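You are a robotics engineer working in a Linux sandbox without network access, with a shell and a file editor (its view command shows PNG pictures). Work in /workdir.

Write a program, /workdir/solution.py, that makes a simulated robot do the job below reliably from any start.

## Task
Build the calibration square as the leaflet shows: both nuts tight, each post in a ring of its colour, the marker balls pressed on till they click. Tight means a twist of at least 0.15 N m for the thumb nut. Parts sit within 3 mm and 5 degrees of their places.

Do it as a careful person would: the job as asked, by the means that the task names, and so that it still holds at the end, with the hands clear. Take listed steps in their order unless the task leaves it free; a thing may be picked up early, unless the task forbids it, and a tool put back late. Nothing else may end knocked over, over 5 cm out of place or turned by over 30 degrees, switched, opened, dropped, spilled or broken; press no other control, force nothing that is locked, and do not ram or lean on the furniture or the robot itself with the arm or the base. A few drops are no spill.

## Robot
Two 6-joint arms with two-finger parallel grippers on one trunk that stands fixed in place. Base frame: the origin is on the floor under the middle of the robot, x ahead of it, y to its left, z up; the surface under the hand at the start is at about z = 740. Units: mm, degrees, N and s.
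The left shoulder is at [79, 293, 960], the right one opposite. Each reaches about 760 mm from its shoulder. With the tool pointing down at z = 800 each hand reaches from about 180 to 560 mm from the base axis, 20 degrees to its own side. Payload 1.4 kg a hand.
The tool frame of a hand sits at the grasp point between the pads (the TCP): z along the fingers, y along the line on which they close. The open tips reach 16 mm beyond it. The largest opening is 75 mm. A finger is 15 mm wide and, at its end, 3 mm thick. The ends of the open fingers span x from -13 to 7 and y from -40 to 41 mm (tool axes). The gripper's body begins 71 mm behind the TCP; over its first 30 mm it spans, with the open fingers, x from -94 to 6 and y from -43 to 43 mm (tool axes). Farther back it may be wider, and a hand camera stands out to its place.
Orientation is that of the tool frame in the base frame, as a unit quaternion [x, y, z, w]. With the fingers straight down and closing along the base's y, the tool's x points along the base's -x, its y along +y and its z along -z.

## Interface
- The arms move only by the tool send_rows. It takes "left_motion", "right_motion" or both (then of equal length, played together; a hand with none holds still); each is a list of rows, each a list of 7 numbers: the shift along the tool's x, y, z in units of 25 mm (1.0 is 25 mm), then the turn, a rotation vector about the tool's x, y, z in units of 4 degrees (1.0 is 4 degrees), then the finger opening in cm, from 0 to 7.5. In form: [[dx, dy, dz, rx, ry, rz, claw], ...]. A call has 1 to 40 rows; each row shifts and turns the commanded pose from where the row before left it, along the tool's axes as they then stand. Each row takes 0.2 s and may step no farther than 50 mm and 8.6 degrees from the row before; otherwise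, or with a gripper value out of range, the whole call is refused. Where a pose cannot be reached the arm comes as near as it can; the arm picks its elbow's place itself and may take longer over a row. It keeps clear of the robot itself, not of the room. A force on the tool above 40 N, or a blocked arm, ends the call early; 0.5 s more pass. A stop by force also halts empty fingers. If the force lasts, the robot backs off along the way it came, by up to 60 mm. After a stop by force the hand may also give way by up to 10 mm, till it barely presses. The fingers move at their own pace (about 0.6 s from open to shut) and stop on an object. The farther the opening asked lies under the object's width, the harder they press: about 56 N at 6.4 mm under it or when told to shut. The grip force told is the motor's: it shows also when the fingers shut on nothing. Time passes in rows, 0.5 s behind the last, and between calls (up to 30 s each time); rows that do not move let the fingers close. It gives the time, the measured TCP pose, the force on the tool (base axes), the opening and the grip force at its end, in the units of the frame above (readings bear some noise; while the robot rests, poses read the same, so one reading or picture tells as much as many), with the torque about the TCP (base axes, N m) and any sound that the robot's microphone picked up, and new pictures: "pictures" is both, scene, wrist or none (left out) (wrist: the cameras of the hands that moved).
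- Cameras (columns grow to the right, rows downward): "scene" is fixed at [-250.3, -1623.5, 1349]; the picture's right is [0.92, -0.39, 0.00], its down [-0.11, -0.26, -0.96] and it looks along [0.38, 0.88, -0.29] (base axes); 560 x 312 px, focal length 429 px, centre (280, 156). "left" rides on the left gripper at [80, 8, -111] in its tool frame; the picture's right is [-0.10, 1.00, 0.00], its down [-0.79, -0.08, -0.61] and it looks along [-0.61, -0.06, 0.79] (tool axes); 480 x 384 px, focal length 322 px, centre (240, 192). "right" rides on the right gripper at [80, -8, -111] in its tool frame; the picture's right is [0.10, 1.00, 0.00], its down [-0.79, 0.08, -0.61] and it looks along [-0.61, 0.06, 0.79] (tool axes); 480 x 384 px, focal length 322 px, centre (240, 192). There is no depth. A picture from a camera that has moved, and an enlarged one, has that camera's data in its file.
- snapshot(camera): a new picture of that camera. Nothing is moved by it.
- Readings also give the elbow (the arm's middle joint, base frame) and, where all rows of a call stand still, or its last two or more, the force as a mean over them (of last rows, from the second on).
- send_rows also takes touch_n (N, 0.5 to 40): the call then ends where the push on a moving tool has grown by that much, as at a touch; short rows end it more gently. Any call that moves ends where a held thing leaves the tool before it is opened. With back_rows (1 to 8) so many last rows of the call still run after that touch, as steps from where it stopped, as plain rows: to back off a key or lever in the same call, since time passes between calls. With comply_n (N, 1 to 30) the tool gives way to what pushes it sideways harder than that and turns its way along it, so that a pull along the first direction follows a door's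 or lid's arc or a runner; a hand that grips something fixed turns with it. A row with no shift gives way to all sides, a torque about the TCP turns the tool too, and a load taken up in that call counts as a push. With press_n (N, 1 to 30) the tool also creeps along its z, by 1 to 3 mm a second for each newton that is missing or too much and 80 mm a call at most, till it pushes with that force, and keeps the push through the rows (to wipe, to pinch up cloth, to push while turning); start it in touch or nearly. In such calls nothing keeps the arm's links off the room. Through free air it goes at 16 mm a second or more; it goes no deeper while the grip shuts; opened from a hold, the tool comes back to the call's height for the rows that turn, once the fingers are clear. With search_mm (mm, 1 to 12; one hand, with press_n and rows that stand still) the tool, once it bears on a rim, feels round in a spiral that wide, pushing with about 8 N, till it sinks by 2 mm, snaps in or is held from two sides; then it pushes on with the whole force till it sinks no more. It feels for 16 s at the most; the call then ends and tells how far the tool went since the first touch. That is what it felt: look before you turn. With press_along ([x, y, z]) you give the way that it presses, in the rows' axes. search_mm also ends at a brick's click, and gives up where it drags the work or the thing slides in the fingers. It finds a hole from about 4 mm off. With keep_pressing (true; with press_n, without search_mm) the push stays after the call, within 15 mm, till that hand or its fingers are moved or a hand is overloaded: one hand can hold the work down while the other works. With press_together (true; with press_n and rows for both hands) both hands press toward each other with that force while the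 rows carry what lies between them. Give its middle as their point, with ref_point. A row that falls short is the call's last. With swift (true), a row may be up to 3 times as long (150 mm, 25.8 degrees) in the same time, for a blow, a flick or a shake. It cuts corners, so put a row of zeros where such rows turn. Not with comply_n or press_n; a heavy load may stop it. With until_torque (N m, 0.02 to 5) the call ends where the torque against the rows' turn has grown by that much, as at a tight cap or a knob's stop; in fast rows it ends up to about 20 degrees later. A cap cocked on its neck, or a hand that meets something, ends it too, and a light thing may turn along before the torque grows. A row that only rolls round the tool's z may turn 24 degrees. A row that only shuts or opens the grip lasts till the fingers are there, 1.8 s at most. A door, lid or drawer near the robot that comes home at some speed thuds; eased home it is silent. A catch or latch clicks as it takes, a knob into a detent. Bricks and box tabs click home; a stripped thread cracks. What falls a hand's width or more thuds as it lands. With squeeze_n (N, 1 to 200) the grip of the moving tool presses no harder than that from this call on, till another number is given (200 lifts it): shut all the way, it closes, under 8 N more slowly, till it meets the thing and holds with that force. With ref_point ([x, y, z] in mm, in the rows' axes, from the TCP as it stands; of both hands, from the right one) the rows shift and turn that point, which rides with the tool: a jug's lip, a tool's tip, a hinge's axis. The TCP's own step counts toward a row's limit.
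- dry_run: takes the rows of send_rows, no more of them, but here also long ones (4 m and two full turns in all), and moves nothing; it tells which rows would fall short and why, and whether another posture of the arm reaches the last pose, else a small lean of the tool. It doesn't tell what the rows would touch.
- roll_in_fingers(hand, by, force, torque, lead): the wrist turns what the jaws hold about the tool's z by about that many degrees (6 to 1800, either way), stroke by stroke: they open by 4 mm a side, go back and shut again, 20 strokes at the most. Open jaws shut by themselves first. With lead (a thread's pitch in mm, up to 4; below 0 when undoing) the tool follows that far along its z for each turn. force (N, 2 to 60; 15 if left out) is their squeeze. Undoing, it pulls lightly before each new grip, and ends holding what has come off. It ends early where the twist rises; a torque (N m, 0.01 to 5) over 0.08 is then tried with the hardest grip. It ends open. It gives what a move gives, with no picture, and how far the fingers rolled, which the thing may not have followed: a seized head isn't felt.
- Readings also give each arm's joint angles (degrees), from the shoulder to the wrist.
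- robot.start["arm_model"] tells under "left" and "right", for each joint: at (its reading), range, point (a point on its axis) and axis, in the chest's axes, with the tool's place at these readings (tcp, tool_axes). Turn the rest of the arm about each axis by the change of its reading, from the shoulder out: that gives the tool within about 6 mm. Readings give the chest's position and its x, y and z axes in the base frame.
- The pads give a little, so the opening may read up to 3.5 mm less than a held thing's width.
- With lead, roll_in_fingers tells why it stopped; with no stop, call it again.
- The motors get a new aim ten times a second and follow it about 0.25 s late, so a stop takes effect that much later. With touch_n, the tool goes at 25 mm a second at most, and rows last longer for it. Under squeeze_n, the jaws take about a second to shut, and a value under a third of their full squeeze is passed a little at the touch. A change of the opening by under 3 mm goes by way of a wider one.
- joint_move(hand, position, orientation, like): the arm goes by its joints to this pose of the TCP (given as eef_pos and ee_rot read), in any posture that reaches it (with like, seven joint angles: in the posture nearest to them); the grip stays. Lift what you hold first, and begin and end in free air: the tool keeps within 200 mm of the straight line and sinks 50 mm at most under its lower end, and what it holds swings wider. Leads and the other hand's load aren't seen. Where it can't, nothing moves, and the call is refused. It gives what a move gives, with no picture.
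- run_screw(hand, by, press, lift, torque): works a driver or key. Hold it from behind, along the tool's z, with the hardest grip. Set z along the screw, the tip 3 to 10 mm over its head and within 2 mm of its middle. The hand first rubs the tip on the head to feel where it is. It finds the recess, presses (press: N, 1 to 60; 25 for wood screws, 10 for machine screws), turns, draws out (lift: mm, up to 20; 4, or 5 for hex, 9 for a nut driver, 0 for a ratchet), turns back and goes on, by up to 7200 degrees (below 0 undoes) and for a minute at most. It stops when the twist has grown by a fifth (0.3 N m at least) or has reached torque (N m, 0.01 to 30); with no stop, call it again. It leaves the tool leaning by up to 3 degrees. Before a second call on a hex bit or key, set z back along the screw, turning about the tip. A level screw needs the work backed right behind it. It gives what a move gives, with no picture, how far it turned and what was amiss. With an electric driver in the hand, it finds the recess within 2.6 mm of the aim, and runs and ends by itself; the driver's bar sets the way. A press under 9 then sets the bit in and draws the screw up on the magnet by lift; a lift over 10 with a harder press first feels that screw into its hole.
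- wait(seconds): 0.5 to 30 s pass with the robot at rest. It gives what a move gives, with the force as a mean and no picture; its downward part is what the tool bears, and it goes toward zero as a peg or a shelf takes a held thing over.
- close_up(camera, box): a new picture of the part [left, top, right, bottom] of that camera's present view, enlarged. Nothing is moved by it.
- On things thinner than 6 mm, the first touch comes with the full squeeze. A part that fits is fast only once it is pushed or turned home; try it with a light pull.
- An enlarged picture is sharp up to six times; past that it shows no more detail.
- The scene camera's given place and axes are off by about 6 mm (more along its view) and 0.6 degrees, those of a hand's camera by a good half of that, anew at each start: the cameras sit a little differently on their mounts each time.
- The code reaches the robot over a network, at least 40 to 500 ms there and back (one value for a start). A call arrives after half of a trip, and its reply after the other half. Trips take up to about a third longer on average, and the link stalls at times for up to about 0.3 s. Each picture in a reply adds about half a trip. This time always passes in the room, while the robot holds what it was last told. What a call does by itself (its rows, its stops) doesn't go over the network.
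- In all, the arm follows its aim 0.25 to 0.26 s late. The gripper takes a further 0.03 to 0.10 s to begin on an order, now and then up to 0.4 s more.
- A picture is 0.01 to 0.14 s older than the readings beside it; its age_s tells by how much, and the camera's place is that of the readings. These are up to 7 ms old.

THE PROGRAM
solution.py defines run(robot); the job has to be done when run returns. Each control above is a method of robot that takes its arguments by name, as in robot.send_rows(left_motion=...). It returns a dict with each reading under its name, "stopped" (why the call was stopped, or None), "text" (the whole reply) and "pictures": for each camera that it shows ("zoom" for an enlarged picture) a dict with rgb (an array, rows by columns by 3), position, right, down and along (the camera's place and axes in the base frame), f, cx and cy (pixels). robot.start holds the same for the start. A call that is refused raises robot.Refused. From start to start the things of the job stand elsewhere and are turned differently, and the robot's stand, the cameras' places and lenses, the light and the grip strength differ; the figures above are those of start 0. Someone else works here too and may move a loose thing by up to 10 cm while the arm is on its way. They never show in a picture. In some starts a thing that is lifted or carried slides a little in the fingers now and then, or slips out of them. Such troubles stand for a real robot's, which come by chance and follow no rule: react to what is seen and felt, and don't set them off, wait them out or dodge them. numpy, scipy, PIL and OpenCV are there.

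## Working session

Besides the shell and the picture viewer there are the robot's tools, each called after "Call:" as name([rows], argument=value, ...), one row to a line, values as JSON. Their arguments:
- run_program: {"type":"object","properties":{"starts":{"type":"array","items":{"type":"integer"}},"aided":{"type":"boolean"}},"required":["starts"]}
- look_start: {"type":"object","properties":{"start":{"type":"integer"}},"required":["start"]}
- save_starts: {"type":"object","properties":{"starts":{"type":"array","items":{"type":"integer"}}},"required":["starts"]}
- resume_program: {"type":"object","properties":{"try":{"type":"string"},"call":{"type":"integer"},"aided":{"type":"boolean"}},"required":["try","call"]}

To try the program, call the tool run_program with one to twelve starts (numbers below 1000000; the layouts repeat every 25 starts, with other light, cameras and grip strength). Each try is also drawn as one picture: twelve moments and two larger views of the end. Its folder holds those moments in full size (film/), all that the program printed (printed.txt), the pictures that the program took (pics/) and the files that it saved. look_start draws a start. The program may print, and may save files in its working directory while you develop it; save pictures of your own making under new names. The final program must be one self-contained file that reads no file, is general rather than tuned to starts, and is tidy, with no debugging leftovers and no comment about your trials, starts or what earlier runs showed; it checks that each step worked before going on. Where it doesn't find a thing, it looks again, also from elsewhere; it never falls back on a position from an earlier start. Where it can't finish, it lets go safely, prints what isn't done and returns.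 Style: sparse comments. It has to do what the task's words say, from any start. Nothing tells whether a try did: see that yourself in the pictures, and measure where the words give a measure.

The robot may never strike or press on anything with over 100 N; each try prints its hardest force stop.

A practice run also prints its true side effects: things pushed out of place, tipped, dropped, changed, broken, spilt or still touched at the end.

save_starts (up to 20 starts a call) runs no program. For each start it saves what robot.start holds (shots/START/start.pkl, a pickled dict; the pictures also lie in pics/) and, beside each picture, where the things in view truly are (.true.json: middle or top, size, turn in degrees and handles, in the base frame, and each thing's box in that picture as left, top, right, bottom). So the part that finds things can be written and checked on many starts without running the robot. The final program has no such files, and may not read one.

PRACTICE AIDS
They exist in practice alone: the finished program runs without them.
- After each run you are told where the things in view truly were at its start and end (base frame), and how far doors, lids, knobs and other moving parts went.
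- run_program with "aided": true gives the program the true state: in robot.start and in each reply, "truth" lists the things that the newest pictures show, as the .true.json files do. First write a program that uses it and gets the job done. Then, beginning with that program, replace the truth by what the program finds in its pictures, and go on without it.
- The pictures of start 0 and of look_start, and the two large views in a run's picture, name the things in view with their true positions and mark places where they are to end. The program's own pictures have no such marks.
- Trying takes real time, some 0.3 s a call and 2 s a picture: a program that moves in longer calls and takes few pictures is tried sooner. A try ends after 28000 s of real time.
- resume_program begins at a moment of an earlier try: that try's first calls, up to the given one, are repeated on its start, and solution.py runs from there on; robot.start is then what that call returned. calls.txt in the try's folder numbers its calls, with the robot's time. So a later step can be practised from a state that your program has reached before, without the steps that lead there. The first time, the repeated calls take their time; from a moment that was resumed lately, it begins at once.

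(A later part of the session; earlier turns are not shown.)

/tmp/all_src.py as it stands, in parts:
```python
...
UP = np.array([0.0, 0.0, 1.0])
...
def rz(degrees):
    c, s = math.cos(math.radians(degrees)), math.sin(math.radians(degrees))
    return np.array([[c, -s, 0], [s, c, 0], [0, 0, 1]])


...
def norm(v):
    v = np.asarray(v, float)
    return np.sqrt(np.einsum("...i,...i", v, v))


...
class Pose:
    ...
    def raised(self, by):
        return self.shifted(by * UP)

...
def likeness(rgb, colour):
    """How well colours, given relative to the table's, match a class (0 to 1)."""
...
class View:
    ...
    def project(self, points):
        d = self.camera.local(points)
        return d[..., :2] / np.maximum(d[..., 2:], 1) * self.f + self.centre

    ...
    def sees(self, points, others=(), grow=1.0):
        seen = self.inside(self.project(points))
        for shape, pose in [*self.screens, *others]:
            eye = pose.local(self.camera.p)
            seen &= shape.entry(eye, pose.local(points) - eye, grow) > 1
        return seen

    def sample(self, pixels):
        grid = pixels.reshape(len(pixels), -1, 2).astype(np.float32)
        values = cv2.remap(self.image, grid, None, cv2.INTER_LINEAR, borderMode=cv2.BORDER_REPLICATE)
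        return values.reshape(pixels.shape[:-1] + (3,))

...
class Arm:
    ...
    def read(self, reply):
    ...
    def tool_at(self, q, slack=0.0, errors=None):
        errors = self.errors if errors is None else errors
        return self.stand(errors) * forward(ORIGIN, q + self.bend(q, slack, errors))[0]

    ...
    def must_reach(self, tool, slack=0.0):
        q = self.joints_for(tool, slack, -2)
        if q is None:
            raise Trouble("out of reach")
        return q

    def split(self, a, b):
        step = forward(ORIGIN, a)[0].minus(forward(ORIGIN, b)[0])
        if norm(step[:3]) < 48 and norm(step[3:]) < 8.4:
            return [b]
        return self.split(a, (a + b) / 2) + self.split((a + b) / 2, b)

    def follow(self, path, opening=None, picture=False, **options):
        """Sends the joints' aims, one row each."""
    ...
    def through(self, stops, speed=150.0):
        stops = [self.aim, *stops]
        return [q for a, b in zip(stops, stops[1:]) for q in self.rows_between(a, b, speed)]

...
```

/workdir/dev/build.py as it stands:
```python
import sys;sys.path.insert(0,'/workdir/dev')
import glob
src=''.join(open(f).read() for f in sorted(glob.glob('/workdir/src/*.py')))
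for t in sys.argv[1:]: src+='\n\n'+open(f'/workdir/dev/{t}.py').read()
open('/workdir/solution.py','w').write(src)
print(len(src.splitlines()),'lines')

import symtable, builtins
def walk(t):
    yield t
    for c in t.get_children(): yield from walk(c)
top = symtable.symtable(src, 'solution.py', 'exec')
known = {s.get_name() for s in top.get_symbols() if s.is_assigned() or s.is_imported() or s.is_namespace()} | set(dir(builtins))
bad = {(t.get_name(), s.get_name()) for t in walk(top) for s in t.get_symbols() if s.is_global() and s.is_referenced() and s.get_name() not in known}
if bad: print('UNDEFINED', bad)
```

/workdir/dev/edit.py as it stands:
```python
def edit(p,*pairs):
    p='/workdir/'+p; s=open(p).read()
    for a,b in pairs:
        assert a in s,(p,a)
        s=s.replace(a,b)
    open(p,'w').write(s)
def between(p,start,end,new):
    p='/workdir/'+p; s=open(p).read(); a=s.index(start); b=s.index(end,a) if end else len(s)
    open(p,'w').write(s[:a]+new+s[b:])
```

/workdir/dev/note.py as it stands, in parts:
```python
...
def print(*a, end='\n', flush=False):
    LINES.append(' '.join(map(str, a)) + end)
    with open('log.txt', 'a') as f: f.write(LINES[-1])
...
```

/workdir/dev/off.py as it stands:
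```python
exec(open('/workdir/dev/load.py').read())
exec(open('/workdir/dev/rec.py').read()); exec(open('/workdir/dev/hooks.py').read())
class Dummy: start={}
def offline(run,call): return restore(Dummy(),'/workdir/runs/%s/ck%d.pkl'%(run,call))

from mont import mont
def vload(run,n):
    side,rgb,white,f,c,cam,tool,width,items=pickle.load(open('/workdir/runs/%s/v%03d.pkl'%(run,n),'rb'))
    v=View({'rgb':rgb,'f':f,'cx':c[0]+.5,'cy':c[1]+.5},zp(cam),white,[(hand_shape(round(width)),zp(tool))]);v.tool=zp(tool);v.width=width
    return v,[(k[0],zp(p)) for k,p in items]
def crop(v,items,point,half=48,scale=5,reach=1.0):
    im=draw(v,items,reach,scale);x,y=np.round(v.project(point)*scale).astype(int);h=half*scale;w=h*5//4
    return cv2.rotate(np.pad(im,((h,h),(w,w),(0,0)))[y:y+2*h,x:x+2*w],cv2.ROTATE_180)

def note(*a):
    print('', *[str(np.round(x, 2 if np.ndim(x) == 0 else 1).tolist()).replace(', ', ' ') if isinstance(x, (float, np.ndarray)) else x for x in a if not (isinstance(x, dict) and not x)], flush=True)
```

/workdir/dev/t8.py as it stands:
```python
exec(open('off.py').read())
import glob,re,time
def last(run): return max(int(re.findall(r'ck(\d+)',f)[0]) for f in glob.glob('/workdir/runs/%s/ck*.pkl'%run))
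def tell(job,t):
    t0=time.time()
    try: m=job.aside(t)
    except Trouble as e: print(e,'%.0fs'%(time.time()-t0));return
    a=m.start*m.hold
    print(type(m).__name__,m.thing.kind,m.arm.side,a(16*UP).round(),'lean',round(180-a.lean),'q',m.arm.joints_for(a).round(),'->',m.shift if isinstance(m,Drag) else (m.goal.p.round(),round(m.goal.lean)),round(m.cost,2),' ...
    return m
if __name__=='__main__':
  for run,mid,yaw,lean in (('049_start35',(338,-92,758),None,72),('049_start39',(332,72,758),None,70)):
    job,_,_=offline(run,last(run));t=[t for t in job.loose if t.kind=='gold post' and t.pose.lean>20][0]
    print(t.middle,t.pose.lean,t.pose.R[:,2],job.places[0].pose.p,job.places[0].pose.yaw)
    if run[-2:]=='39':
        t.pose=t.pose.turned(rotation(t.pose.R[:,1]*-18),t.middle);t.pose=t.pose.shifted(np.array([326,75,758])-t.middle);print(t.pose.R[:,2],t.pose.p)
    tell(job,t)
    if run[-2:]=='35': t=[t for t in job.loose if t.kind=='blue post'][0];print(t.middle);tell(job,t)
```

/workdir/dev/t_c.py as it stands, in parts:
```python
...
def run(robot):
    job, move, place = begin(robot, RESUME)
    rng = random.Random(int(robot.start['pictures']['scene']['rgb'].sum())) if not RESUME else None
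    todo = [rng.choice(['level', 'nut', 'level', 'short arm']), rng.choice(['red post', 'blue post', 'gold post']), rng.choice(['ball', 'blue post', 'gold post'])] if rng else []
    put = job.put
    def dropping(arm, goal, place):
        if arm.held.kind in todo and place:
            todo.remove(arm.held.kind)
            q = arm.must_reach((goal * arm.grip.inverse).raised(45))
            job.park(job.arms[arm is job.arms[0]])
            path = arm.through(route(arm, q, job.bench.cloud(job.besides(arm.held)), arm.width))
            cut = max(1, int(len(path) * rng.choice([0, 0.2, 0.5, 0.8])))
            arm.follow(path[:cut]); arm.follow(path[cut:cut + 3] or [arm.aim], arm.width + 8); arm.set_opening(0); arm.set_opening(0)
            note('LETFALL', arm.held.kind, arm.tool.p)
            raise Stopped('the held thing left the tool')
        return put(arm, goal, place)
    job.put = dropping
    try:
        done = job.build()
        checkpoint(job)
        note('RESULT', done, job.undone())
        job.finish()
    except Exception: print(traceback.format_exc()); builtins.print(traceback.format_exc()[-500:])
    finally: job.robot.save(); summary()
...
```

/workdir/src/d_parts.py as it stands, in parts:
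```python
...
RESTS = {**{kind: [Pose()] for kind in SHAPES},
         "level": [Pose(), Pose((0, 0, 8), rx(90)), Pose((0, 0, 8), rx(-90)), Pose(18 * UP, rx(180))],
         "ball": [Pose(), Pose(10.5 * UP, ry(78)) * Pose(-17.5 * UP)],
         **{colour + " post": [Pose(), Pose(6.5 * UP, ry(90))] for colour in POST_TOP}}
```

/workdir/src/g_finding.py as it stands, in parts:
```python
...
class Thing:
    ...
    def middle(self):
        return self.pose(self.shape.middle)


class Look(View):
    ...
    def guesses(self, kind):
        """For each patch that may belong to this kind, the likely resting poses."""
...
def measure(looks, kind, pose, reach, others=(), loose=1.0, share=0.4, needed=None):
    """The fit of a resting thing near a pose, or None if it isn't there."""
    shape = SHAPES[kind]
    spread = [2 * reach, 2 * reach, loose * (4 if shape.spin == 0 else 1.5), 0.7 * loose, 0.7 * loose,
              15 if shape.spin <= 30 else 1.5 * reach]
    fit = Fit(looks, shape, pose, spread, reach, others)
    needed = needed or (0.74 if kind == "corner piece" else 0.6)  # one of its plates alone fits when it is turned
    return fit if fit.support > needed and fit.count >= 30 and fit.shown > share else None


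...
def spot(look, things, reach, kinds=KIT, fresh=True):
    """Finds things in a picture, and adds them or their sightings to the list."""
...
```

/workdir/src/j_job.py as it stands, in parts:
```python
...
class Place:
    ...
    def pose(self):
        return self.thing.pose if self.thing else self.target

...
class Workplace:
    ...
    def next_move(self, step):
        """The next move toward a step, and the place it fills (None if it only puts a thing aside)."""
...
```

```bash
cd /workdir/dev; cat > t9.py <<'E'
exec(open('t8.py').read().split('if __name__')[0])
job,_,_=offline('049_start43',468)
for n in (25,26,27,28):
    v,items=vload('049_start43',n);v.__class__=Look;v.decks=[];v.refresh=lambda:0
    T=[];spot(v,T,3,['level'])
    print(n,[(t.middle.round(),round(t.pose.lean),round(t.sightings[0][3],2)) for t in T])
    print('   ',[[(round(p.lean),round(f.support,2)) for p in poses for f in [measure([v],'level',p,3,loose=1.5)] if f] for poses in v.guesses('level')])
t=min([t for t in job.loose if t.kind=='level'],key=lambda t:norm(t.middle[:2]-(492,234)))
t.pose=Pose(t.pose.p,rz(t.pose.yaw))*RESTS['level'][3]
for i in range(3):
    t0=time.time()
    job.things=[o for o in job.things if o.kind!='level' or o is t]
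    m,place=job.next_move(job.steps[3]);a=m.start*m.hold;b=m.goal*m.hold
    print(m.arm.side,bool(place),round(m.start.lean),round(m.goal.lean),a(16*UP).round(),round(180-a.lean),round(180-b.lean),m.goal.p.round(),round(m.cost,2),m.width,'%.0fs'%(time.time()-t0));t.pose=m.goal
E
python t9.py; python plan1.py 0 1 3 4 6 13
```

```text
25 [(array([494., 352., 749.]), 0, np.float64(0.98))]
    [[(0, np.float64(0.98)), (90, np.float64(0.65)), (90, np.float64(0.65)), (180, np.float64(0.98))]]
26 [(array([489., 233., 751.]), 90, np.float64(0.95))]
    [[(90, np.float64(0.95)), (90, np.float64(0.95)), (180, np.float64(0.98))], [], [], []]
27 [(array([491., 235., 749.]), 180, np.float64(1.0))]
    [[(90, np.float64(0.95)), (90, np.float64(0.95)), (180, np.float64(1.0))], [], [], [], []]
28 [(array([492., 234., 749.]), 180, np.float64(1.0))]
    [[(0, np.float64(0.64)), (90, np.float64(0.66)), (90, np.float64(0.66)), (180, np.float64(1.0))]]
left False 180 90 [492. 233. 746.] 42 48 [480. 249. 748.] 5.76 44 8s
left False 90 0 [480. 235. 744.] 39 51 [480. 240. 740.] 4.69 44 0s
left True 0 0 [481. 240. 751.] 0 0 [310.   6. 753.] 0.06 16 0s
 site [250.0 60.0 740.0] -30.0 (np.float64(12.347978296802754), np.int64(1199))
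0 site 3.2s
*level:l t12 c0.3 | corne:l t0 c0.1 | short:l t0 c0.2 | longa:l t12 c0.3 | nut:l t0 c0.0 | nut:l t0 c0.0 | level:l t0 c0.0 | level:l t0 c0.1 | bluep:r t0 c0.4 | goldp:r t0 c0.3 | goldp:r t30 c2.7 | redpo:r t0 c0.3 | bluep:r t0 c0.4 | redpo:r t0 c0.3 | ball:r t12 c0.6 | ball:r t0 c0.1 | ball:r t0 c0.1 | ball:r t0 c0.1 | ball:l t0 c0.1 | ball:r t12 c0.2 8s
 site [310.0 -80.0 740.0] -90.0 (np.float64(9.356457915431852), np.int64(3259))
1 site 4.8s
corne:r t0 c0.1 | longa:r t0 c0.1 | short:l t12 c0.4 | nut:l t24 c0.6 | nut:l t0 c0.1 | level:l t24 c0.7 | level:r t0 c0.4 | redpo:r t12 c0.5 | goldp:r t0 c0.4 | goldp:r t12 c0.5 | bluep:r t0 c0.3 | bluep:r t0 c0.3 | redpo:r t0 c0.3 | ball:r t0 c0.1 | ball:r t0 c0.0 | ball:r t0 c0.0 | ball:r t0 c0.0 | ball:r t12 c0.3 | ball:r t12 c0.2 10s
 site [270.0 0.0 740.0] -90.0 (np.float64(10.495123089561908), np.int64(1867))
3 site 2.8s
corne:l t0 c0.1 | longa:l t0 c0.1 | short:l t0 c0.1 | nut:l t0 c0.1 | nut:l t12 c0.4 | level:l t0 c0.0 | level:l t12 c0.3 | redpo:r t30 c1.3 | bluep:r t0 c0.3 | goldp:r t0 c0.4 | goldp:r t12 c0.6 | bluep:r t0 c0.3 | redpo:r t12 c0.5 | ball:r t24 c0.6 | ball:r t0 c0.4 | ball:r t0 c0.0 | ball:r t0 c0.0 | ball:r t0 c0.0 | ball:l t0 c0.0 9s
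 site [270.0 -80.0 740.0] -60.0 (np.float64(15.955364175395777), np.int64(1773))
4 site 9.6s
corne:r t0 c0.2 | short:l t0 c0.1 | *ball:r t0 c0.0 | longa:r t30 c2.1 | nut:l t24 c0.6 | nut:l t0 c0.0 | level:l t0 c0.1 | level:r t12 c0.3 | redpo:r t30 c1.2 | bluep:r t12 c0.7 | goldp:r t24 c0.8 | goldp:r t12 c0.8 | bluep:r t0 c0.3 | redpo:r t0 c0.3 | ball:r t0 c0.0 | ball:r t0 c0.0 | ball:r t0 c0.0 | ball:r t0 c0.0 | ball:r t0 c0.0 | *ball:r t6 c0.1 | *ball:l t30 c2.1 | ball:l t12 c0.2 62s
 site [490.0 -300.0 740.0] 105.0 (np.float64(13.9611343952573), np.int64(9680))
6 site 4.9s
*longa:r t12 c0.3 | corne:r t0 c0.1 | longa:r t0 c0.1 | short:r t12 c0.3 | nut:r t24 c0.6 | *nut:l t0 c0.1 | nut:r t0 c0.0 | level:r t0 c0.0 | level:r t0 c0.1 | redpo:r t24 c0.8 | goldp:r t24 c0.9 | goldp:r t12 c0.6 | redpo:r t0 c0.3 | bluep:r t0 c0.3 | bluep:r t0 c0.3 | ball:r t0 c0.0 | ball:r t0 c0.0 | ball:r t0 c0.0 | ball:r t0 c0.0 | *ball:r t33 c1.4 | ball:r t0 c0.0 | *ball:r t36 c1.5 | ball:r t0 c0.1 15s
 site [270.0 -60.0 740.0] -15.0 (np.float64(9.500391816698334), np.int64(1800))
13 site 4.6s
corne:r t0 c0.1 | longa:r t12 c1.0 | short:l t0 c0.1 | nut:l t0 c0.0 | nut:r t0 c0.0 | level:r t0 c0.1 | level:l t24 c0.7 | goldp:r t0 c0.4 | bluep:r t0 c0.3 | goldp:r t12 c0.5 | bluep:r t0 c0.3 | redpo:r t0 c0.3 | redpo:r t0 c0.3 | ball:r t24 c0.6 | ball:l t0 c0.0 | ball:r t0 c0.0 | ball:r t0 c0.0 | ball:r t0 c0.1 | ball:r t0 c0.1 9s
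```

```bash
cd /workdir/dev; python - <<'E'
from edit import *
edit('src/g_finding.py',
('''    return fit if fit.support > needed and fit.count >= 30 and fit.shown > share else None
''','''    good = fit.support > needed and fit.count >= 30 and fit.shown > share
    return fit if good and (kind != "level" or all(bubble_agrees(look, fit.pose) for look in looks)) else None


def bubble_agrees(look, pose):
    """A level shows its bubble on top only if it is upright."""
    top = pose(9 * UP)[None] + 8.5 * UP
    green = likeness(look.sample(look.project(top)), "green")[0]
    return green > 0.5 if pose.lean > 20 else green < 0.95 or not look.sees(top)[0]
'''))
edit('dev/t_c.py',
('''todo = [rng.choice(['level', 'nut', 'level', 'short arm']), rng.choice(['red post', 'blue post', 'gold post']), rng.choice(['ball', 'blue post', 'gold post'])] if rng else []''',
 '''todo = ['level'] * (rng.random() < 0.5) + rng.sample(['red post', 'blue post', 'gold post'], 2) if rng else []'''),
('''            arm.follow(path[:cut]); arm''','''            if arm.held.kind == 'level':
                q = path[:cut][-1]; q = arm.must_reach(arm.tool_at(q).raised(25)); q[4] += -45 if q[4] > 0 else 45
                arm.follow(path[:cut]); path = arm.through([q]); cut = len(path)
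            arm.follow(path[:cut]); arm'''),
('[0, 0.2, 0.5, 0.8]','[0, 0.1, 0.3, 0.5, 0.7]'))
E
python t9.py | head -8; cat surv.py | head -30; time python surv.py 048_start11 048_start14 2>&1 | tail -12 | cut -c1-400
```

```text
25 [(array([494., 352., 749.]), 0, np.float64(0.98))]
    [[(0, np.float64(0.98))]]
26 [(array([489., 233., 751.]), 90, np.float64(0.95))]
    [[(90, np.float64(0.95)), (90, np.float64(0.95)), (180, np.float64(0.98))], [], [], []]
27 [(array([491., 235., 749.]), 180, np.float64(1.0))]
    [[(90, np.float64(0.95)), (90, np.float64(0.95)), (180, np.float64(1.0))], [], [], [], []]
28 [(array([492., 234., 749.]), 180, np.float64(1.0))]
    [[(90, np.float64(0.66)), (90, np.float64(0.66)), (180, np.float64(1.0))]]
from replay import *
from mont import mont
from det1 import report
def pic(f):
    p=json.load(open(f[:-3]+'json'));p['rgb']=cv2.imread(f)[...,::-1].copy();return p
def get(run):
    """looks of the survey of any run, from its pictures"""
    d=f'/workdir/runs/{run}/pics/';start=pickle.load(open('/workdir/shots/0/start.pkl','rb'))
    class R: pass
    R.start=start;arms={s:Arm(R,s) for s in('left','right')};looks=[]
    for s,a in arms.items(): a.white=table_colour(pic(d+f'000_{s}.png')['rgb']);a.width=0
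    for f in sorted(glob.glob(d+'*.png'),key=lambda f:int(os.path.basename(f).split('_')[0]))[3:27]:
        side=f.split('_')[-1][:-4];arm=arms[side];p=pic(f);q0=arm.q
        cam=Pose(p['position'],Rotation.from_matrix(np.array([p['right'],p['down'],p['along']]).T).as_matrix())
        arm.q=inverse(arm.base,cam*arm.mount.inverse);arm.slack=np.sign(arm.q[0]-q0[0]) if abs(arm.q[0]-q0[0])>.3 else arm.slack
        looks.append(Look(arm,{'pictures':{side:p}}))
    return list(arms.values()),looks
def show(bench,things):
    im=np.dstack([np.clip(bench.room*3,0,255)]*3).astype(np.uint8);im[~bench.top]=(60,0,0)
    for p in bench.points: im[bench.cells(p)]=(0,min(255,int(p[2]-740)),255)
    im[bench.covered(things,0)]=(0,200,0)
    return cv2.resize(im[::-1,::-1],None,fx=2,fy=2,interpolation=0)
if __name__=='__main__':
    for run in sys.argv[1:]:
        arms,looks=get(run);t0=time.time();balance(looks);things=find_things(arms,looks);t1=time.time();bench=Bench(looks,things)
        print(run,'%.0f %.1f'%(t1-t0,time.time()-t1),len(bench.points));report(int(run.split('start')[1]),things)
        cv2.imwrite(f'/tmp/b_{run}.png',show(bench,things))
        for t in things: t.sightings=[]
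        pickle.dump(([a.errors for a in arms],[(t.kind,t.pose.p,t.pose.R) for t in things],bench.__dict__),open(f'/workdir/dev/cache_{run.split("start")[1]}.pkl','wb'))
    ball 6 [(8, 614, -320, 739), (8,), (7,), (7,), (5, 337, -407, 748), (5, 463, -261, 740)]
048_start14 73 0.7 6744
 off [ 1.8  -2.8   0.03] rms [1.29 1.12 0.51]
    corner piece 1 [(6,)]
    long arm 1 [(6,)]
    short arm 1 []
    nut 2 [(6,), (5,)]
    level 2 [(7,), (4,)]
    red post 2 [(6,), (5,)]
    blue post 2 [(7,), (6,)]
    gold post 2 [(7,), (6,)]
    ball 6 [(7, 305, -164, 740), (6, 287, -247, 739), (5,), (5,), (5, 545, -319, 739), (4,)]
real	2m1.634s
user	2m0.578s
sys	0m1.218s
```

```bash
cd /workdir; head -4 runs/048_start14/log.txt | cut -c1-150; grep -h "^ found [0-9]" runs/04[389]_*/log.txt | sort | uniq -c; python dev/build.py rec note hooks t_c; cp -r src bak/src_2300; nproc
```

```text
 found 18
 found short arm [386.0 362.0 740.0] 143.1 0.0 33
 site [270.0 -20.0 740.0] -15.0 (np.float64(12.686089757416935), np.int64(1848))
[ck68 281s] MOVE long arm left aside [217.3 -7.2 740.0] [236.5 260.0 740.0] 0.05 0.0
      3  found 18
     27  found 19
2547 lines
2
```

Call:
run_program(starts=[41,44,51,52,53,54,56,57,58,60])

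```text
start 41: the program ran to its end; ended at 2532 s after 886 calls; force stops 0; side effects: none; picture: runs/050_start41/film.png
truly, at the start (base frame, mm): corner piece middle [357.0, -109.0, 756.0], turned -157.0 degrees; long arm middle [557.0, -146.0, 750.0], turned 84.0 degrees; short arm middle [463.0, 74.0, 750.0], turned 1.0 degrees; spirit level middle [357.0, -16.0, 749.0], turned -16.0 degrees; spirit level middle [491.0, 159.0, 749.0], turned 48.0 degrees; tall gold post middle [462.0, -500.0, 786.0], turned -94.0 degrees; short red post middle [321.0, -204.0, 759.0], turned -36.0 degrees; medium blue post middle [414.0, -542.0, 775.0], turned -94.0 degrees; short red post middle [386.0, -230.0, 759.0], turned -21.0 degrees; medium blue post middle [465.0, -455.0, 775.0], turned -94.0 degrees; tall gold post middle [459.0, -545.0, 786.0], turned -94.0 degrees; thumb nut middle [448.0, -98.0, 747.0], turned 76.0 degrees; thumb nut middle [618.0, -66.0, 747.0], turned -10.0 degrees; marker ball middle [529.0, -489.0, 754.0], turned -5.0 degrees; marker ball middle [521.0, -391.0, 754.0], turned -31.0 degrees; marker ball middle [452.0, -233.0, 754.0], turned -57.0 degrees
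truly, at the end (base frame, mm): corner piece middle [321.0, -70.0, 756.0], turned -31.0 degrees; long arm middle [406.0, -153.0, 750.0], turned -31.0 degrees; short arm middle [343.0, 21.0, 750.0], turned 59.0 degrees; spirit level middle [358.0, 45.0, 762.0], turned 59.0 degrees; spirit level middle [454.0, -317.0, 748.0], turned -90.0 degrees; tall gold post middle [462.0, -500.0, 786.0], turned -94.0 degrees; short red post middle [321.0, -204.0, 759.0], turned -36.0 degrees; medium blue post middle [414.0, -542.0, 775.0], turned -94.0 degrees; short red post middle [386.0, -230.0, 759.0], turned -21.0 degrees; medium blue post middle [465.0, -455.0, 775.0], turned -94.0 degrees; tall gold post middle [459.0, -545.0, 786.0], turned -94.0 degrees; thumb nut middle [327.0, -106.0, 767.0], turned 59.0 degrees; thumb nut middle [310.0, -34.0, 767.0], turned 5.0 degrees; marker ball middle [529.0, -489.0, 754.0], turned -5.0 degrees; marker ball middle [521.0, -391.0, 754.0], turned -31.0 degrees; marker ball middle [452.0, -233.0, 754.0], turned -57.0 degrees
moves 44 aside 37 descents 41 | TROUBLE: stopped in row 9 (right hand): the held thing left the tool; the commanded pose is now the measured o | TROUBLE: the held thing left the tool | RESULT False ['level not in place', 'red post not in place', 'blue post not in place', 'red post not in place'

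start 44: the program ran to its end; ended at 2107 s after 823 calls; force stops 0; side effects: none; picture: runs/050_start44/film.png
truly, at the start (base frame, mm): corner piece middle [409.0, -56.0, 756.0], turned 62.0 degrees; long arm middle [623.0, -191.0, 750.0], turned 98.0 degrees; short arm middle [455.0, 204.0, 750.0], turned 18.0 degrees; spirit level middle [552.0, -25.0, 749.0], turned 149.0 degrees; spirit level middle [537.0, 58.0, 749.0], turned -121.0 degrees; tall gold post middle [630.0, -402.0, 786.0], turned -88.0 degrees; short red post middle [442.0, -290.0, 759.0], turned 34.0 degrees; medium blue post middle [586.0, -449.0, 775.0], turned -88.0 degrees; short red post middle [484.0, -199.0, 759.0], turned 132.0 degrees; medium blue post middle [629.0, -357.0, 775.0], turned -88.0 degrees; tall gold post middle [631.0, -447.0, 786.0], turned -88.0 degrees; thumb nut middle [529.0, -113.0, 747.0], turned -85.0 degrees; thumb nut middle [540.0, 121.0, 747.0], turned 69.0 degrees; marker ball middle [477.0, -153.0, 754.0], turned 86.0 degrees; marker ball middle [543.0, -527.0, 754.0], turned 139.0 degrees; marker ball middle [538.0, -576.0, 754.0], turned -125.0 degrees
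truly, at the end (base frame, mm): corner piece middle [362.0, -168.0, 756.0], turned -31.0 degrees; long arm middle [448.0, -251.0, 750.0], turned -31.0 degrees; short arm middle [382.0, -77.0, 750.0], turned 60.0 degrees; spirit level middle [450.0, -252.0, 762.0], turned 150.0 degrees; spirit level middle [397.0, -52.0, 762.0], turned -120.0 degrees; tall gold post middle [324.0, -178.0, 789.0], turned -49.0 degrees; short red post middle [540.0, -304.0, 768.0], turned -110.0 degrees; medium blue post middle [372.0, -95.0, 777.0], turned -40.0 degrees; short red post middle [406.0, -226.0, 768.0], turned 103.0 degrees; medium blue post middle [497.0, -279.0, 777.0], turned -80.0 degrees; tall gold post middle [422.0, -9.0, 788.0], turned -109.0 degrees; thumb nut middle [369.0, -204.0, 767.0], turned 159.0 degrees; thumb nut middle [351.0, -133.0, 767.0], turned -20.0 degrees; marker ball middle [406.0, -226.0, 796.0], turned 89.0 degrees; marker ball middle [372.0, -95.0, 814.0], turned -169.0 degrees; marker ball middle [497.0, -279.0, 814.0], turned -89.0 degrees
moves 30 aside 8 descents 29 | REGRIP [0.3 -0.1 2.3 -0.0 -0.1 -0.0] 0.96 | TROUBLE: the held thing left the tool | TROUBLE: the level is not where it should be | REGRIP [1.2 -0.0 1.1 -0.0 14.8 0.0] 0.69 | HEARD thud | TROUBLE: the held thing left the tool | TROUBLE: the held thing left the tool | RESULT True []

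start 51: the program ran to its end; ended at 2505 s after 938 calls; force stops 0; side effects: none; picture: runs/050_start51/film.png
truly, at the start (base frame, mm): corner piece middle [264.0, -315.0, 756.0], turned -108.0 degrees; long arm middle [490.0, -200.0, 750.0], turned -90.0 degrees; short arm middle [325.0, 90.0, 750.0], turned -79.0 degrees; spirit level middle [407.0, 67.0, 749.0], turned -63.0 degrees; spirit level middle [546.0, 158.0, 749.0], turned -19.0 degrees; tall gold post middle [510.0, -414.0, 786.0], turned -88.0 degrees; short red post middle [573.0, -341.0, 759.0], turned -95.0 degrees; medium blue post middle [466.0, -460.0, 775.0], turned -88.0 degrees; short red post middle [414.0, -512.0, 759.0], turned -146.0 degrees; medium blue post middle [509.0, -369.0, 775.0], turned -88.0 degrees; tall gold post middle [511.0, -459.0, 786.0], turned -88.0 degrees; thumb nut middle [534.0, 32.0, 747.0], turned 139.0 degrees; thumb nut middle [312.0, 261.0, 747.0], turned -159.0 degrees; marker ball middle [544.0, -192.0, 754.0], turned 179.0 degrees; marker ball middle [277.0, -474.0, 754.0], turned 100.0 degrees; marker ball middle [412.0, -205.0, 754.0], turned -35.0 degrees
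truly, at the end (base frame, mm): corner piece middle [337.0, -129.0, 756.0], turned -86.0 degrees; long arm middle [317.0, -246.0, 750.0], turned -86.0 degrees; short arm middle [423.0, -94.0, 750.0], turned 4.0 degrees; spirit level middle [317.0, -249.0, 762.0], turned -86.0 degrees; spirit level middle [452.0, -92.0, 762.0], turned 4.0 degrees; tall gold post middle [502.0, -88.0, 788.0], turned -30.0 degrees; short red post middle [324.0, -352.0, 768.0], turned -165.0 degrees; medium blue post middle [402.0, -96.0, 777.0], turned -30.0 degrees; short red post middle [313.0, -197.0, 768.0], turned -90.0 degrees; medium blue post middle [320.0, -302.0, 777.0], turned -131.0 degrees; tall gold post middle [307.0, -102.0, 789.0], turned 40.0 degrees; thumb nut middle [311.0, -155.0, 767.0], turned 76.0 degrees; thumb nut middle [359.0, -99.0, 767.0], turned 35.0 degrees; marker ball middle [324.0, -352.0, 796.0], turned -115.0 degrees; marker ball middle [502.0, -88.0, 836.0], turned 162.0 degrees; marker ball middle [320.0, -302.0, 814.0], turned -50.0 degrees
moves 32 aside 4 descents 39 | TROUBLE: stopped in row 1 (right hand): the held thing left the tool; the commanded pose is now the measured o | TROUBLE: the long arm is not where it should be | TROUBLE: stopped in row 10 (left hand): the held thing left the tool; the commanded pose is now the measured o | REGRIP [1.3 0.2 2.1 -0.1 0.0 -0.1] 0.94 | TROUBLE: the held thing left the tool | TROUBLE: stopped in row 9 (right hand): the held thing left the tool; the commanded pose is now the measured o | TROUBLE: the held thing left the tool | TROUBLE: the held thing left the tool | REGRIP [1.3 -0.2 0.4 -0.0 8.9 -0.0] 0.9 | TROUBLE: the red post does not go in | REGRIP [1.2 -0.3 0.8 -0.0 8.6 -0.0] 0.9 | TROUBLE: the long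 arm is not where it should be | RESULT True []

start 52: the program ran to its end; ended at 1687 s after 707 calls; force stops 0; side effects: none; picture: runs/050_start52/film.png
truly, at the start (base frame, mm): corner piece middle [384.0, -66.0, 756.0], turned -171.0 degrees; long arm middle [565.0, -157.0, 750.0], turned -77.0 degrees; short arm middle [420.0, 51.0, 750.0], turned -160.0 degrees; spirit level middle [556.0, 84.0, 749.0], turned -72.0 degrees; spirit level middle [457.0, 276.0, 749.0], turned 94.0 degrees; tall gold post middle [612.0, -400.0, 786.0], turned -88.0 degrees; short red post middle [609.0, -534.0, 759.0], turned 78.0 degrees; medium blue post middle [569.0, -446.0, 775.0], turned -88.0 degrees; short red post middle [473.0, -166.0, 759.0], turned -55.0 degrees; medium blue post middle [611.0, -355.0, 775.0], turned -88.0 degrees; tall gold post middle [614.0, -445.0, 786.0], turned -88.0 degrees; thumb nut middle [647.0, 228.0, 747.0], turned -35.0 degrees; thumb nut middle [645.0, 132.0, 747.0], turned -46.0 degrees; marker ball middle [359.0, -208.0, 754.0], turned 52.0 degrees; marker ball middle [542.0, -509.0, 754.0], turned -160.0 degrees; marker ball middle [482.0, -296.0, 754.0], turned 106.0 degrees
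truly, at the end (base frame, mm): corner piece middle [348.0, -72.0, 756.0], turned -2.0 degrees; long arm middle [462.0, -103.0, 750.0], turned -2.0 degrees; short arm middle [322.0, 17.0, 750.0], turned 88.0 degrees; spirit level middle [323.0, 47.0, 762.0], turned -91.0 degrees; spirit level middle [467.0, -103.0, 762.0], turned 178.0 degrees; tall gold post middle [325.0, 96.0, 788.0], turned -24.0 degrees; short red post middle [537.0, -153.0, 747.0], turned 115.0 degrees; medium blue post middle [322.0, -4.0, 777.0], turned -119.0 degrees; short red post middle [441.0, -197.0, 747.0], turned -45.0 degrees; medium blue post middle [434.0, -152.0, 747.0], turned -84.0 degrees; tall gold post middle [319.0, -99.0, 789.0], turned -42.0 degrees; thumb nut middle [321.0, -47.0, 767.0], turned -120.0 degrees; thumb nut middle [371.0, -101.0, 767.0], turned -116.0 degrees; marker ball middle [359.0, -208.0, 754.0], turned 52.0 degrees; marker ball middle [542.0, -509.0, 754.0], turned -160.0 degrees; marker ball middle [482.0, -296.0, 754.0], turned 106.0 degrees
moves 27 aside 3 descents 22 | REGRIP [-1.1 0.3 0.9 0.2 0.3 -0.2] 0.84 | REGRIP [0.3 0.1 -0.8 0.0 4.7 -0.0] 0.78 | REGRIP [0.2 0.5 2.4 -0.0 -0.0 0.0] 1.0 | TROUBLE: the nut does not go in | HEARD thud | TROUBLE: the held thing left the tool | TROUBLE: the held thing left the tool | TROUBLE: the red post is not where it should be | TROUBLE: the red post lies the other way round | TROUBLE: the red post lies the other way round | TROUBLE: the red post lies the other way round | TROUBLE: the red post lies the other way round | TROUBLE: the red post lies the other way round | TROUBLE: the red post lies the other way round | TROUBLE: the red post lies the other way round | TROUBLE: the red post lies the other way round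 | TROUBLE: the red post lies the other way round | TROUBLE: the red post lies the other way round | TROUBLE: the red post lies the other way round | RESULT False ['red post not in place', 'blue post not in place', 'red post not in place', 'ball not in place',

start 53: the program ran to its end; ended at 2217 s after 821 calls; force stops 0; side effects: none; picture: runs/050_start53/film.png
truly, at the start (base frame, mm): corner piece middle [308.0, 61.0, 756.0], turned -170.0 degrees; long arm middle [436.0, 38.0, 750.0], turned -108.0 degrees; short arm middle [339.0, 224.0, 750.0], turned 4.0 degrees; spirit level middle [329.0, 278.0, 749.0], turned -14.0 degrees; spirit level middle [356.0, 363.0, 749.0], turned -163.0 degrees; tall gold post middle [526.0, -263.0, 786.0], turned -89.0 degrees; short red post middle [222.0, -136.0, 759.0], turned -112.0 degrees; medium blue post middle [482.0, -309.0, 775.0], turned -89.0 degrees; short red post middle [635.0, -344.0, 759.0], turned 61.0 degrees; medium blue post middle [525.0, -218.0, 775.0], turned -89.0 degrees; tall gold post middle [527.0, -308.0, 786.0], turned -89.0 degrees; thumb nut middle [220.0, 346.0, 747.0], turned -167.0 degrees; thumb nut middle [533.0, 159.0, 747.0], turned 14.0 degrees; marker ball middle [545.0, -104.0, 754.0], turned -56.0 degrees; marker ball middle [600.0, -253.0, 754.0], turned 138.0 degrees; marker ball middle [496.0, -143.0, 754.0], turned 41.0 degrees
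truly, at the end (base frame, mm): corner piece middle [301.0, -26.0, 756.0], turned -90.0 degrees; long arm middle [274.0, -141.0, 750.0], turned -90.0 degrees; short arm middle [390.0, 2.0, 750.0], turned 0.0 degrees; spirit level middle [419.0, 2.0, 762.0], turned 0.0 degrees; spirit level middle [274.0, -144.0, 762.0], turned 90.0 degrees; tall gold post middle [469.0, 2.0, 788.0], turned 41.0 degrees; medium blue post middle [274.0, -198.0, 777.0], turned -39.0 degrees; short red post middle [304.0, -401.0, 746.0], turned 120.0 degrees; medium blue post middle [369.0, 2.0, 777.0], turned -130.0 degrees; tall gold post middle [273.0, 2.0, 789.0], turned -99.0 degrees; thumb nut middle [326.0, 2.0, 767.0], turned 9.0 degrees; thumb nut middle [273.0, -50.0, 767.0], turned -4.0 degrees; marker ball middle [545.0, -104.0, 754.0], turned -56.0 degrees; marker ball middle [600.0, -253.0, 754.0], turned 138.0 degrees; marker ball middle [470.0, -132.0, 750.0], turned 62.0 degrees; marker ball middle [409.0, -393.0, 754.0], turned -43.0 degrees
scents 26 | HEARD thud | TROUBLE: the held thing left the tool | TROUBLE: the held thing left the tool | TROUBLE: the held thing left the tool | REGRIP [0.8 0.0 5.6 -0.0 12.3 -0.0] 0.87 | REGRIP [-0.9 -0.1 1.5 -0.0 -0.5 -0.0] 1.0 | REGRIP [-0.3 0.0 0.4 -0.0 -0.2 -0.0] 1.0 | REGRIP [-0.1 -0.0 0.2 -0.0 -0.1 -0.0] 1.0 | REGRIP [-0.1 0.0 0.1 -0.0 0.0 -0.0] 1.0 | REGRIP [-0.1 -0.0 0.1 -0.0 -0.0 -0.0] 1.0 | REGRIP [-0.1 -0.0 0.1 -0.0 -0.0 -0.0] 1.0 | REGRIP [-0.0 -0.0 0.0 -0.0 -0.0 -0.0] 1.0 | REGRIP [-0.0 -0.0 0.0 -0.0 0.0 -0.0] 1.0 | TROUBLE: the red post does not go in | TROUBLE: the red post lies the other way round | TROUBLE: the red post lies the other way round | TROUBLE: out of reach | TROUBLE: the red post lies the other way round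 | TROUBLE: the red post lies the other way round | TROUBLE: the red post lies the other way round | TROUBLE: out of reach | TROUBLE: the red post lies the other way round | TROUBLE: the red post lies the other way round | TROUBLE: out of reach | RESULT False ['red post not in place', 'ball not in place', 'ball not in place', 'ball not in place', 'ball no

start 54: the program ran to its end; ended at 2089 s after 844 calls; force stops 0; side effects: none; picture: runs/050_start54/film.png
truly, at the start (base frame, mm): corner piece middle [377.0, 9.0, 756.0], turned 109.0 degrees; long arm middle [560.0, -12.0, 750.0], turned -109.0 degrees; short arm middle [364.0, 200.0, 750.0], turned -172.0 degrees; spirit level middle [309.0, 116.0, 749.0], turned -121.0 degrees; spirit level middle [532.0, 162.0, 749.0], turned -111.0 degrees; tall gold post middle [592.0, -288.0, 786.0], turned -88.0 degrees; short red post middle [646.0, -377.0, 759.0], turned 97.0 degrees; medium blue post middle [549.0, -335.0, 775.0], turned -88.0 degrees; short red post middle [454.0, -350.0, 767.0], turned -144.0 degrees; medium blue post middle [590.0, -243.0, 775.0], turned -88.0 degrees; tall gold post middle [594.0, -333.0, 786.0], turned -88.0 degrees; thumb nut middle [607.0, 295.0, 747.0], turned 137.0 degrees; thumb nut middle [297.0, 310.0, 747.0], turned -82.0 degrees; marker ball middle [523.0, -403.0, 754.0], turned 61.0 degrees; marker ball middle [349.0, -189.0, 754.0], turned 20.0 degrees; marker ball middle [431.0, -215.0, 751.0], turned 166.0 degrees
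truly, at the end (base frame, mm): corner piece middle [305.0, -95.0, 756.0], turned -60.0 degrees; long arm middle [341.0, -208.0, 750.0], turned -59.0 degrees; short arm middle [367.0, -26.0, 750.0], turned 31.0 degrees; spirit level middle [343.0, -211.0, 762.0], turned 121.0 degrees; spirit level middle [392.0, -10.0, 762.0], turned 31.0 degrees; tall gold post middle [267.0, -85.0, 789.0], turned -153.0 degrees; short red post middle [396.0, -299.0, 768.0], turned 118.0 degrees; medium blue post middle [349.0, -36.0, 777.0], turned 46.0 degrees; medium blue post middle [370.0, -256.0, 777.0], turned 17.0 degrees; tall gold post middle [435.0, 15.0, 788.0], turned -38.0 degrees; thumb nut middle [293.0, -130.0, 767.0], turned 54.0 degrees; thumb nut middle [312.0, -59.0, 767.0], turned -165.0 degrees; marker ball middle [267.0, -85.0, 836.0], turned 148.0 degrees; marker ball middle [370.0, -256.0, 814.0], turned 9.0 degrees; marker ball middle [396.0, -299.0, 796.0], turned -107.0 degrees; marker ball middle [349.0, -36.0, 814.0], turned 72.0 degrees
moves 26 aside 4 descents 28 | REGRIP [0.2 0.1 0.2 -0.0 0.0 -0.1] 0.53 | REGRIP [0.7 0.2 1.7 0.1 -4.9 0.2] 0.4 | TROUBLE: the held thing left the tool | TROUBLE: the held thing left the tool | TROUBLE: the held thing left the tool | REGRIP [-0.0 0.1 -0.2 0.0 -0.0 0.0] 1.0 | REGRIP [-0.1 0.0 0.8 -0.0 2.1 -0.1] 0.89 | REGRIP [1.8 -0.0 0.7 -0.0 -0.9 -0.0] 1.0 | RESULT True []

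start 56: the program ran to its end; ended at 2209 s after 822 calls; force stops 0; side effects: none; picture: runs/050_start56/film.png
truly, at the start (base frame, mm): corner piece middle [432.0, -89.0, 756.0], turned -10.0 degrees; long arm middle [509.0, -228.0, 750.0], turned 159.0 degrees; short arm middle [306.0, 145.0, 750.0], turned -104.0 degrees; spirit level middle [406.0, 14.0, 749.0], turned -131.0 degrees; spirit level middle [316.0, -98.0, 749.0], turned 92.0 degrees; tall gold post middle [557.0, -445.0, 786.0], turned -83.0 degrees; short red post middle [469.0, 9.0, 759.0], turned -52.0 degrees; medium blue post middle [518.0, -495.0, 775.0], turned -83.0 degrees; short red post middle [619.0, -389.0, 759.0], turned 1.0 degrees; medium blue post middle [552.0, -400.0, 775.0], turned -83.0 degrees; tall gold post middle [563.0, -490.0, 786.0], turned -83.0 degrees; thumb nut middle [537.0, 21.0, 747.0], turned 8.0 degrees; thumb nut middle [518.0, 126.0, 747.0], turned -148.0 degrees; marker ball middle [313.0, -288.0, 754.0], turned 56.0 degrees; marker ball middle [321.0, -225.0, 754.0], turned 87.0 degrees; marker ball middle [663.0, -476.0, 754.0], turned 63.0 degrees
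truly, at the end (base frame, mm): corner piece middle [463.0, -280.0, 756.0], turned 105.0 degrees; long arm middle [462.0, -161.0, 750.0], turned 104.0 degrees; short arm middle [385.0, -329.0, 750.0], turned -165.0 degrees; spirit level middle [357.0, -336.0, 762.0], turned -165.0 degrees; spirit level middle [460.0, -157.0, 762.0], turned 104.0 degrees; tall gold post middle [308.0, -348.0, 788.0], turned 23.0 degrees; short red post middle [473.0, -207.0, 768.0], turned 22.0 degrees; medium blue post middle [448.0, -105.0, 777.0], turned -126.0 degrees; short red post middle [435.0, -57.0, 768.0], turned 16.0 degrees; medium blue post middle [405.0, -323.0, 777.0], turned -111.0 degrees; tall gold post middle [497.0, -300.0, 789.0], turned -92.0 degrees; thumb nut middle [484.0, -249.0, 767.0], turned -55.0 degrees; thumb nut middle [447.0, -313.0, 767.0], turned 51.0 degrees; marker ball middle [308.0, -348.0, 836.0], turned 2.0 degrees; marker ball middle [448.0, -105.0, 814.0], turned 100.0 degrees; marker ball middle [435.0, -57.0, 796.0], turned 113.0 degrees
moves 31 aside 9 descents 28 | REGRIP [-1.1 0.3 1.5 0.1 0.2 -0.1] 0.87 | TROUBLE: the short arm is not where it should be | TROUBLE: the short arm is not where it should be | HEARD thud | TROUBLE: the held thing left the tool | REGRIP [-0.5 0.3 4.6 -0.1 5.0 0.1] 0.92 | REGRIP [-0.9 0.5 3.8 -0.1 -0.6 0.1] 1.0 | TROUBLE: the held thing left the tool | TROUBLE: the held thing left the tool | REGRIP [1.5 0.3 2.7 -0.0 0.6 -0.0] 0.76 | REGRIP [4.3 0.2 -0.5 -0.0 5.7 -0.0] 0.79 | REGRIP [0.0 0.3 0.5 0.0 -1.2 -0.0] 0.86 | RESULT True []

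start 57: the program ran to its end; ended at 1809 s after 742 calls; force stops 0; side effects: none; picture: runs/050_start57/film.png
truly, at the start (base frame, mm): corner piece middle [442.0, -69.0, 756.0], turned 171.0 degrees; long arm middle [507.0, 56.0, 750.0], turned 170.0 degrees; short arm middle [560.0, 220.0, 750.0], turned 74.0 degrees; spirit level middle [344.0, 10.0, 749.0], turned 132.0 degrees; spirit level middle [458.0, 276.0, 749.0], turned 76.0 degrees; tall gold post middle [518.0, -286.0, 786.0], turned -85.0 degrees; short red post middle [396.0, -150.0, 759.0], turned 99.0 degrees; medium blue post middle [477.0, -334.0, 775.0], turned -85.0 degrees; short red post middle [376.0, -349.0, 767.0], turned 172.0 degrees; medium blue post middle [514.0, -241.0, 775.0], turned -85.0 degrees; tall gold post middle [522.0, -330.0, 786.0], turned -85.0 degrees; thumb nut middle [541.0, -98.0, 747.0], turned 2.0 degrees; thumb nut middle [457.0, 345.0, 747.0], turned -136.0 degrees; marker ball middle [281.0, -61.0, 754.0], turned 75.0 degrees; marker ball middle [493.0, -407.0, 754.0], turned 179.0 degrees; marker ball middle [416.0, -466.0, 754.0], turned 25.0 degrees
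truly, at the end (base frame, mm): corner piece middle [325.0, 38.0, 756.0], turned -48.0 degrees; long arm middle [383.0, -66.0, 750.0], turned -47.0 degrees; short arm middle [371.0, 117.0, 750.0], turned 42.0 degrees; spirit level middle [385.0, -69.0, 762.0], turned 132.0 degrees; spirit level middle [393.0, 137.0, 762.0], turned 42.0 degrees; tall gold post middle [430.0, 170.0, 788.0], turned -24.0 degrees; short red post middle [455.0, -145.0, 768.0], turned 158.0 degrees; medium blue post middle [421.0, -107.0, 777.0], turned -28.0 degrees; short red post middle [350.0, -30.0, 768.0], turned -114.0 degrees; medium blue post middle [356.0, 103.0, 777.0], turned -141.0 degrees; tall gold post middle [286.0, 40.0, 789.0], turned 69.0 degrees; thumb nut middle [321.0, 1.0, 767.0], turned -15.0 degrees; thumb nut middle [324.0, 75.0, 767.0], turned 142.0 degrees; marker ball middle [356.0, 103.0, 814.0], turned 106.0 degrees; marker ball middle [421.0, -107.0, 814.0], turned -143.0 degrees; marker ball middle [286.0, 40.0, 836.0], turned 167.0 degrees
moves 27 aside 4 descents 26 | TROUBLE: cannot see the long arm in the fingers | TROUBLE: the held thing left the tool | REGRIP [-0.5 -0.1 -3.5 0.0 -2.9 -0.1] 0.86 | TROUBLE: the held thing left the tool | TROUBLE: the held thing left the tool | RESULT True []

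start 58: the program ran to its end; ended at 2454 s after 1065 calls; force stops 0; side effects: none; picture: runs/050_start58/film.png
truly, at the start (base frame, mm): corner piece middle [563.0, 105.0, 756.0], turned -135.0 degrees; long arm middle [540.0, -100.0, 750.0], turned -90.0 degrees; short arm middle [306.0, 189.0, 750.0], turned -100.0 degrees; spirit level middle [402.0, -37.0, 749.0], turned 125.0 degrees; spirit level middle [396.0, 340.0, 749.0], turned 149.0 degrees; tall gold post middle [591.0, -340.0, 786.0], turned -92.0 degrees; short red post middle [419.0, -231.0, 759.0], turned 147.0 degrees; medium blue post middle [545.0, -384.0, 775.0], turned -92.0 degrees; short red post middle [444.0, 104.0, 759.0], turned 90.0 degrees; medium blue post middle [593.0, -295.0, 775.0], turned -92.0 degrees; tall gold post middle [590.0, -385.0, 786.0], turned -92.0 degrees; thumb nut middle [471.0, -188.0, 747.0], turned 25.0 degrees; thumb nut middle [374.0, 116.0, 747.0], turned -17.0 degrees; marker ball middle [276.0, -334.0, 754.0], turned -27.0 degrees; marker ball middle [352.0, -242.0, 754.0], turned 164.0 degrees; marker ball middle [400.0, -173.0, 754.0], turned -83.0 degrees
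truly, at the end (base frame, mm): corner piece middle [321.0, 12.0, 756.0], turned -89.0 degrees; long arm middle [295.0, -104.0, 750.0], turned -90.0 degrees; short arm middle [409.0, 41.0, 750.0], turned 1.0 degrees; spirit level middle [295.0, -108.0, 762.0], turned 90.0 degrees; spirit level middle [438.0, 41.0, 762.0], turned -179.0 degrees; tall gold post middle [488.0, 42.0, 788.0], turned 12.0 degrees; short red post middle [295.0, -210.0, 768.0], turned 161.0 degrees; medium blue post middle [295.0, -160.0, 777.0], turned -156.0 degrees; short red post middle [294.0, -55.0, 768.0], turned 27.0 degrees; medium blue post middle [389.0, 41.0, 777.0], turned 44.0 degrees; tall gold post middle [293.0, 39.0, 789.0], turned 35.0 degrees; thumb nut middle [294.0, -13.0, 767.0], turned 54.0 degrees; thumb nut middle [345.0, 40.0, 767.0], turned -62.0 degrees; marker ball middle [488.0, 42.0, 836.0], turned 121.0 degrees; marker ball middle [295.0, -210.0, 796.0], turned 178.0 degrees; marker ball middle [295.0, -160.0, 814.0], turned -75.0 degrees
moves 27 aside 3 descents 54 | TROUBLE: stopped in row 12 (left hand): the held thing left the tool; the commanded pose is now the measured o | HEARD thud | TROUBLE: the held thing left the tool | TROUBLE: the held thing left the tool | REGRIP [1.6 0.1 4.9 0.0 10.6 -0.0] 0.89 | TROUBLE: the blue post does not go in | REGRIP [2.4 0.3 -1.6 0.0 -1.8 0.0] 0.64 | TROUBLE: the blue post does not go in | RESULT True []

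start 60: the program ran to its end; ended at 1728 s after 722 calls; force stops 0; side effects: none; picture: runs/050_start60/film.png
truly, at the start (base frame, mm): corner piece middle [347.0, -106.0, 756.0], turned 2.0 degrees; long arm middle [514.0, 24.0, 750.0], turned -87.0 degrees; short arm middle [430.0, 272.0, 750.0], turned 178.0 degrees; spirit level middle [435.0, 120.0, 749.0], turned 122.0 degrees; spirit level middle [301.0, 344.0, 749.0], turned 2.0 degrees; tall gold post middle [550.0, -262.0, 786.0], turned -98.0 degrees; short red post middle [230.0, -101.0, 759.0], turned 90.0 degrees; medium blue post middle [499.0, -300.0, 775.0], turned -98.0 degrees; short red post middle [672.0, -195.0, 759.0], turned -139.0 degrees; medium blue post middle [557.0, -217.0, 775.0], turned -98.0 degrees; tall gold post middle [543.0, -306.0, 786.0], turned -98.0 degrees; thumb nut middle [304.0, 78.0, 747.0], turned -27.0 degrees; thumb nut middle [401.0, 181.0, 747.0], turned 2.0 degrees; marker ball middle [428.0, -126.0, 754.0], turned 72.0 degrees; marker ball middle [452.0, -209.0, 762.0], turned -97.0 degrees; marker ball middle [311.0, -307.0, 754.0], turned -168.0 degrees
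truly, at the end (base frame, mm): corner piece middle [329.0, -82.0, 756.0], turned -77.0 degrees; long arm middle [329.0, -200.0, 750.0], turned -76.0 degrees; short arm middle [409.0, -35.0, 750.0], turned 13.0 degrees; spirit level middle [437.0, -28.0, 762.0], turned 12.0 degrees; spirit level middle [331.0, -204.0, 762.0], turned 103.0 degrees; tall gold post middle [486.0, -18.0, 788.0], turned -61.0 degrees; short red post middle [318.0, -153.0, 768.0], turned -59.0 degrees; medium blue post middle [342.0, -255.0, 777.0], turned -80.0 degrees; short red post middle [354.0, -304.0, 768.0], turned -93.0 degrees; medium blue post middle [388.0, -39.0, 777.0], turned -167.0 degrees; tall gold post middle [295.0, -61.0, 789.0], turned 66.0 degrees; thumb nut middle [307.0, -112.0, 767.0], turned -64.0 degrees; thumb nut middle [346.0, -49.0, 767.0], turned -41.0 degrees; marker ball middle [295.0, -61.0, 836.0], turned 100.0 degrees; marker ball middle [388.0, -39.0, 814.0], turned -74.0 degrees; marker ball middle [486.0, -18.0, 836.0], turned -141.0 degrees
moves 25 aside 2 descents 22 | HEARD thud | TROUBLE: the held thing left the tool | TROUBLE: the red post is not where it should be | TROUBLE: the held thing left the tool | TROUBLE: the held thing left the tool | RESULT True []
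```

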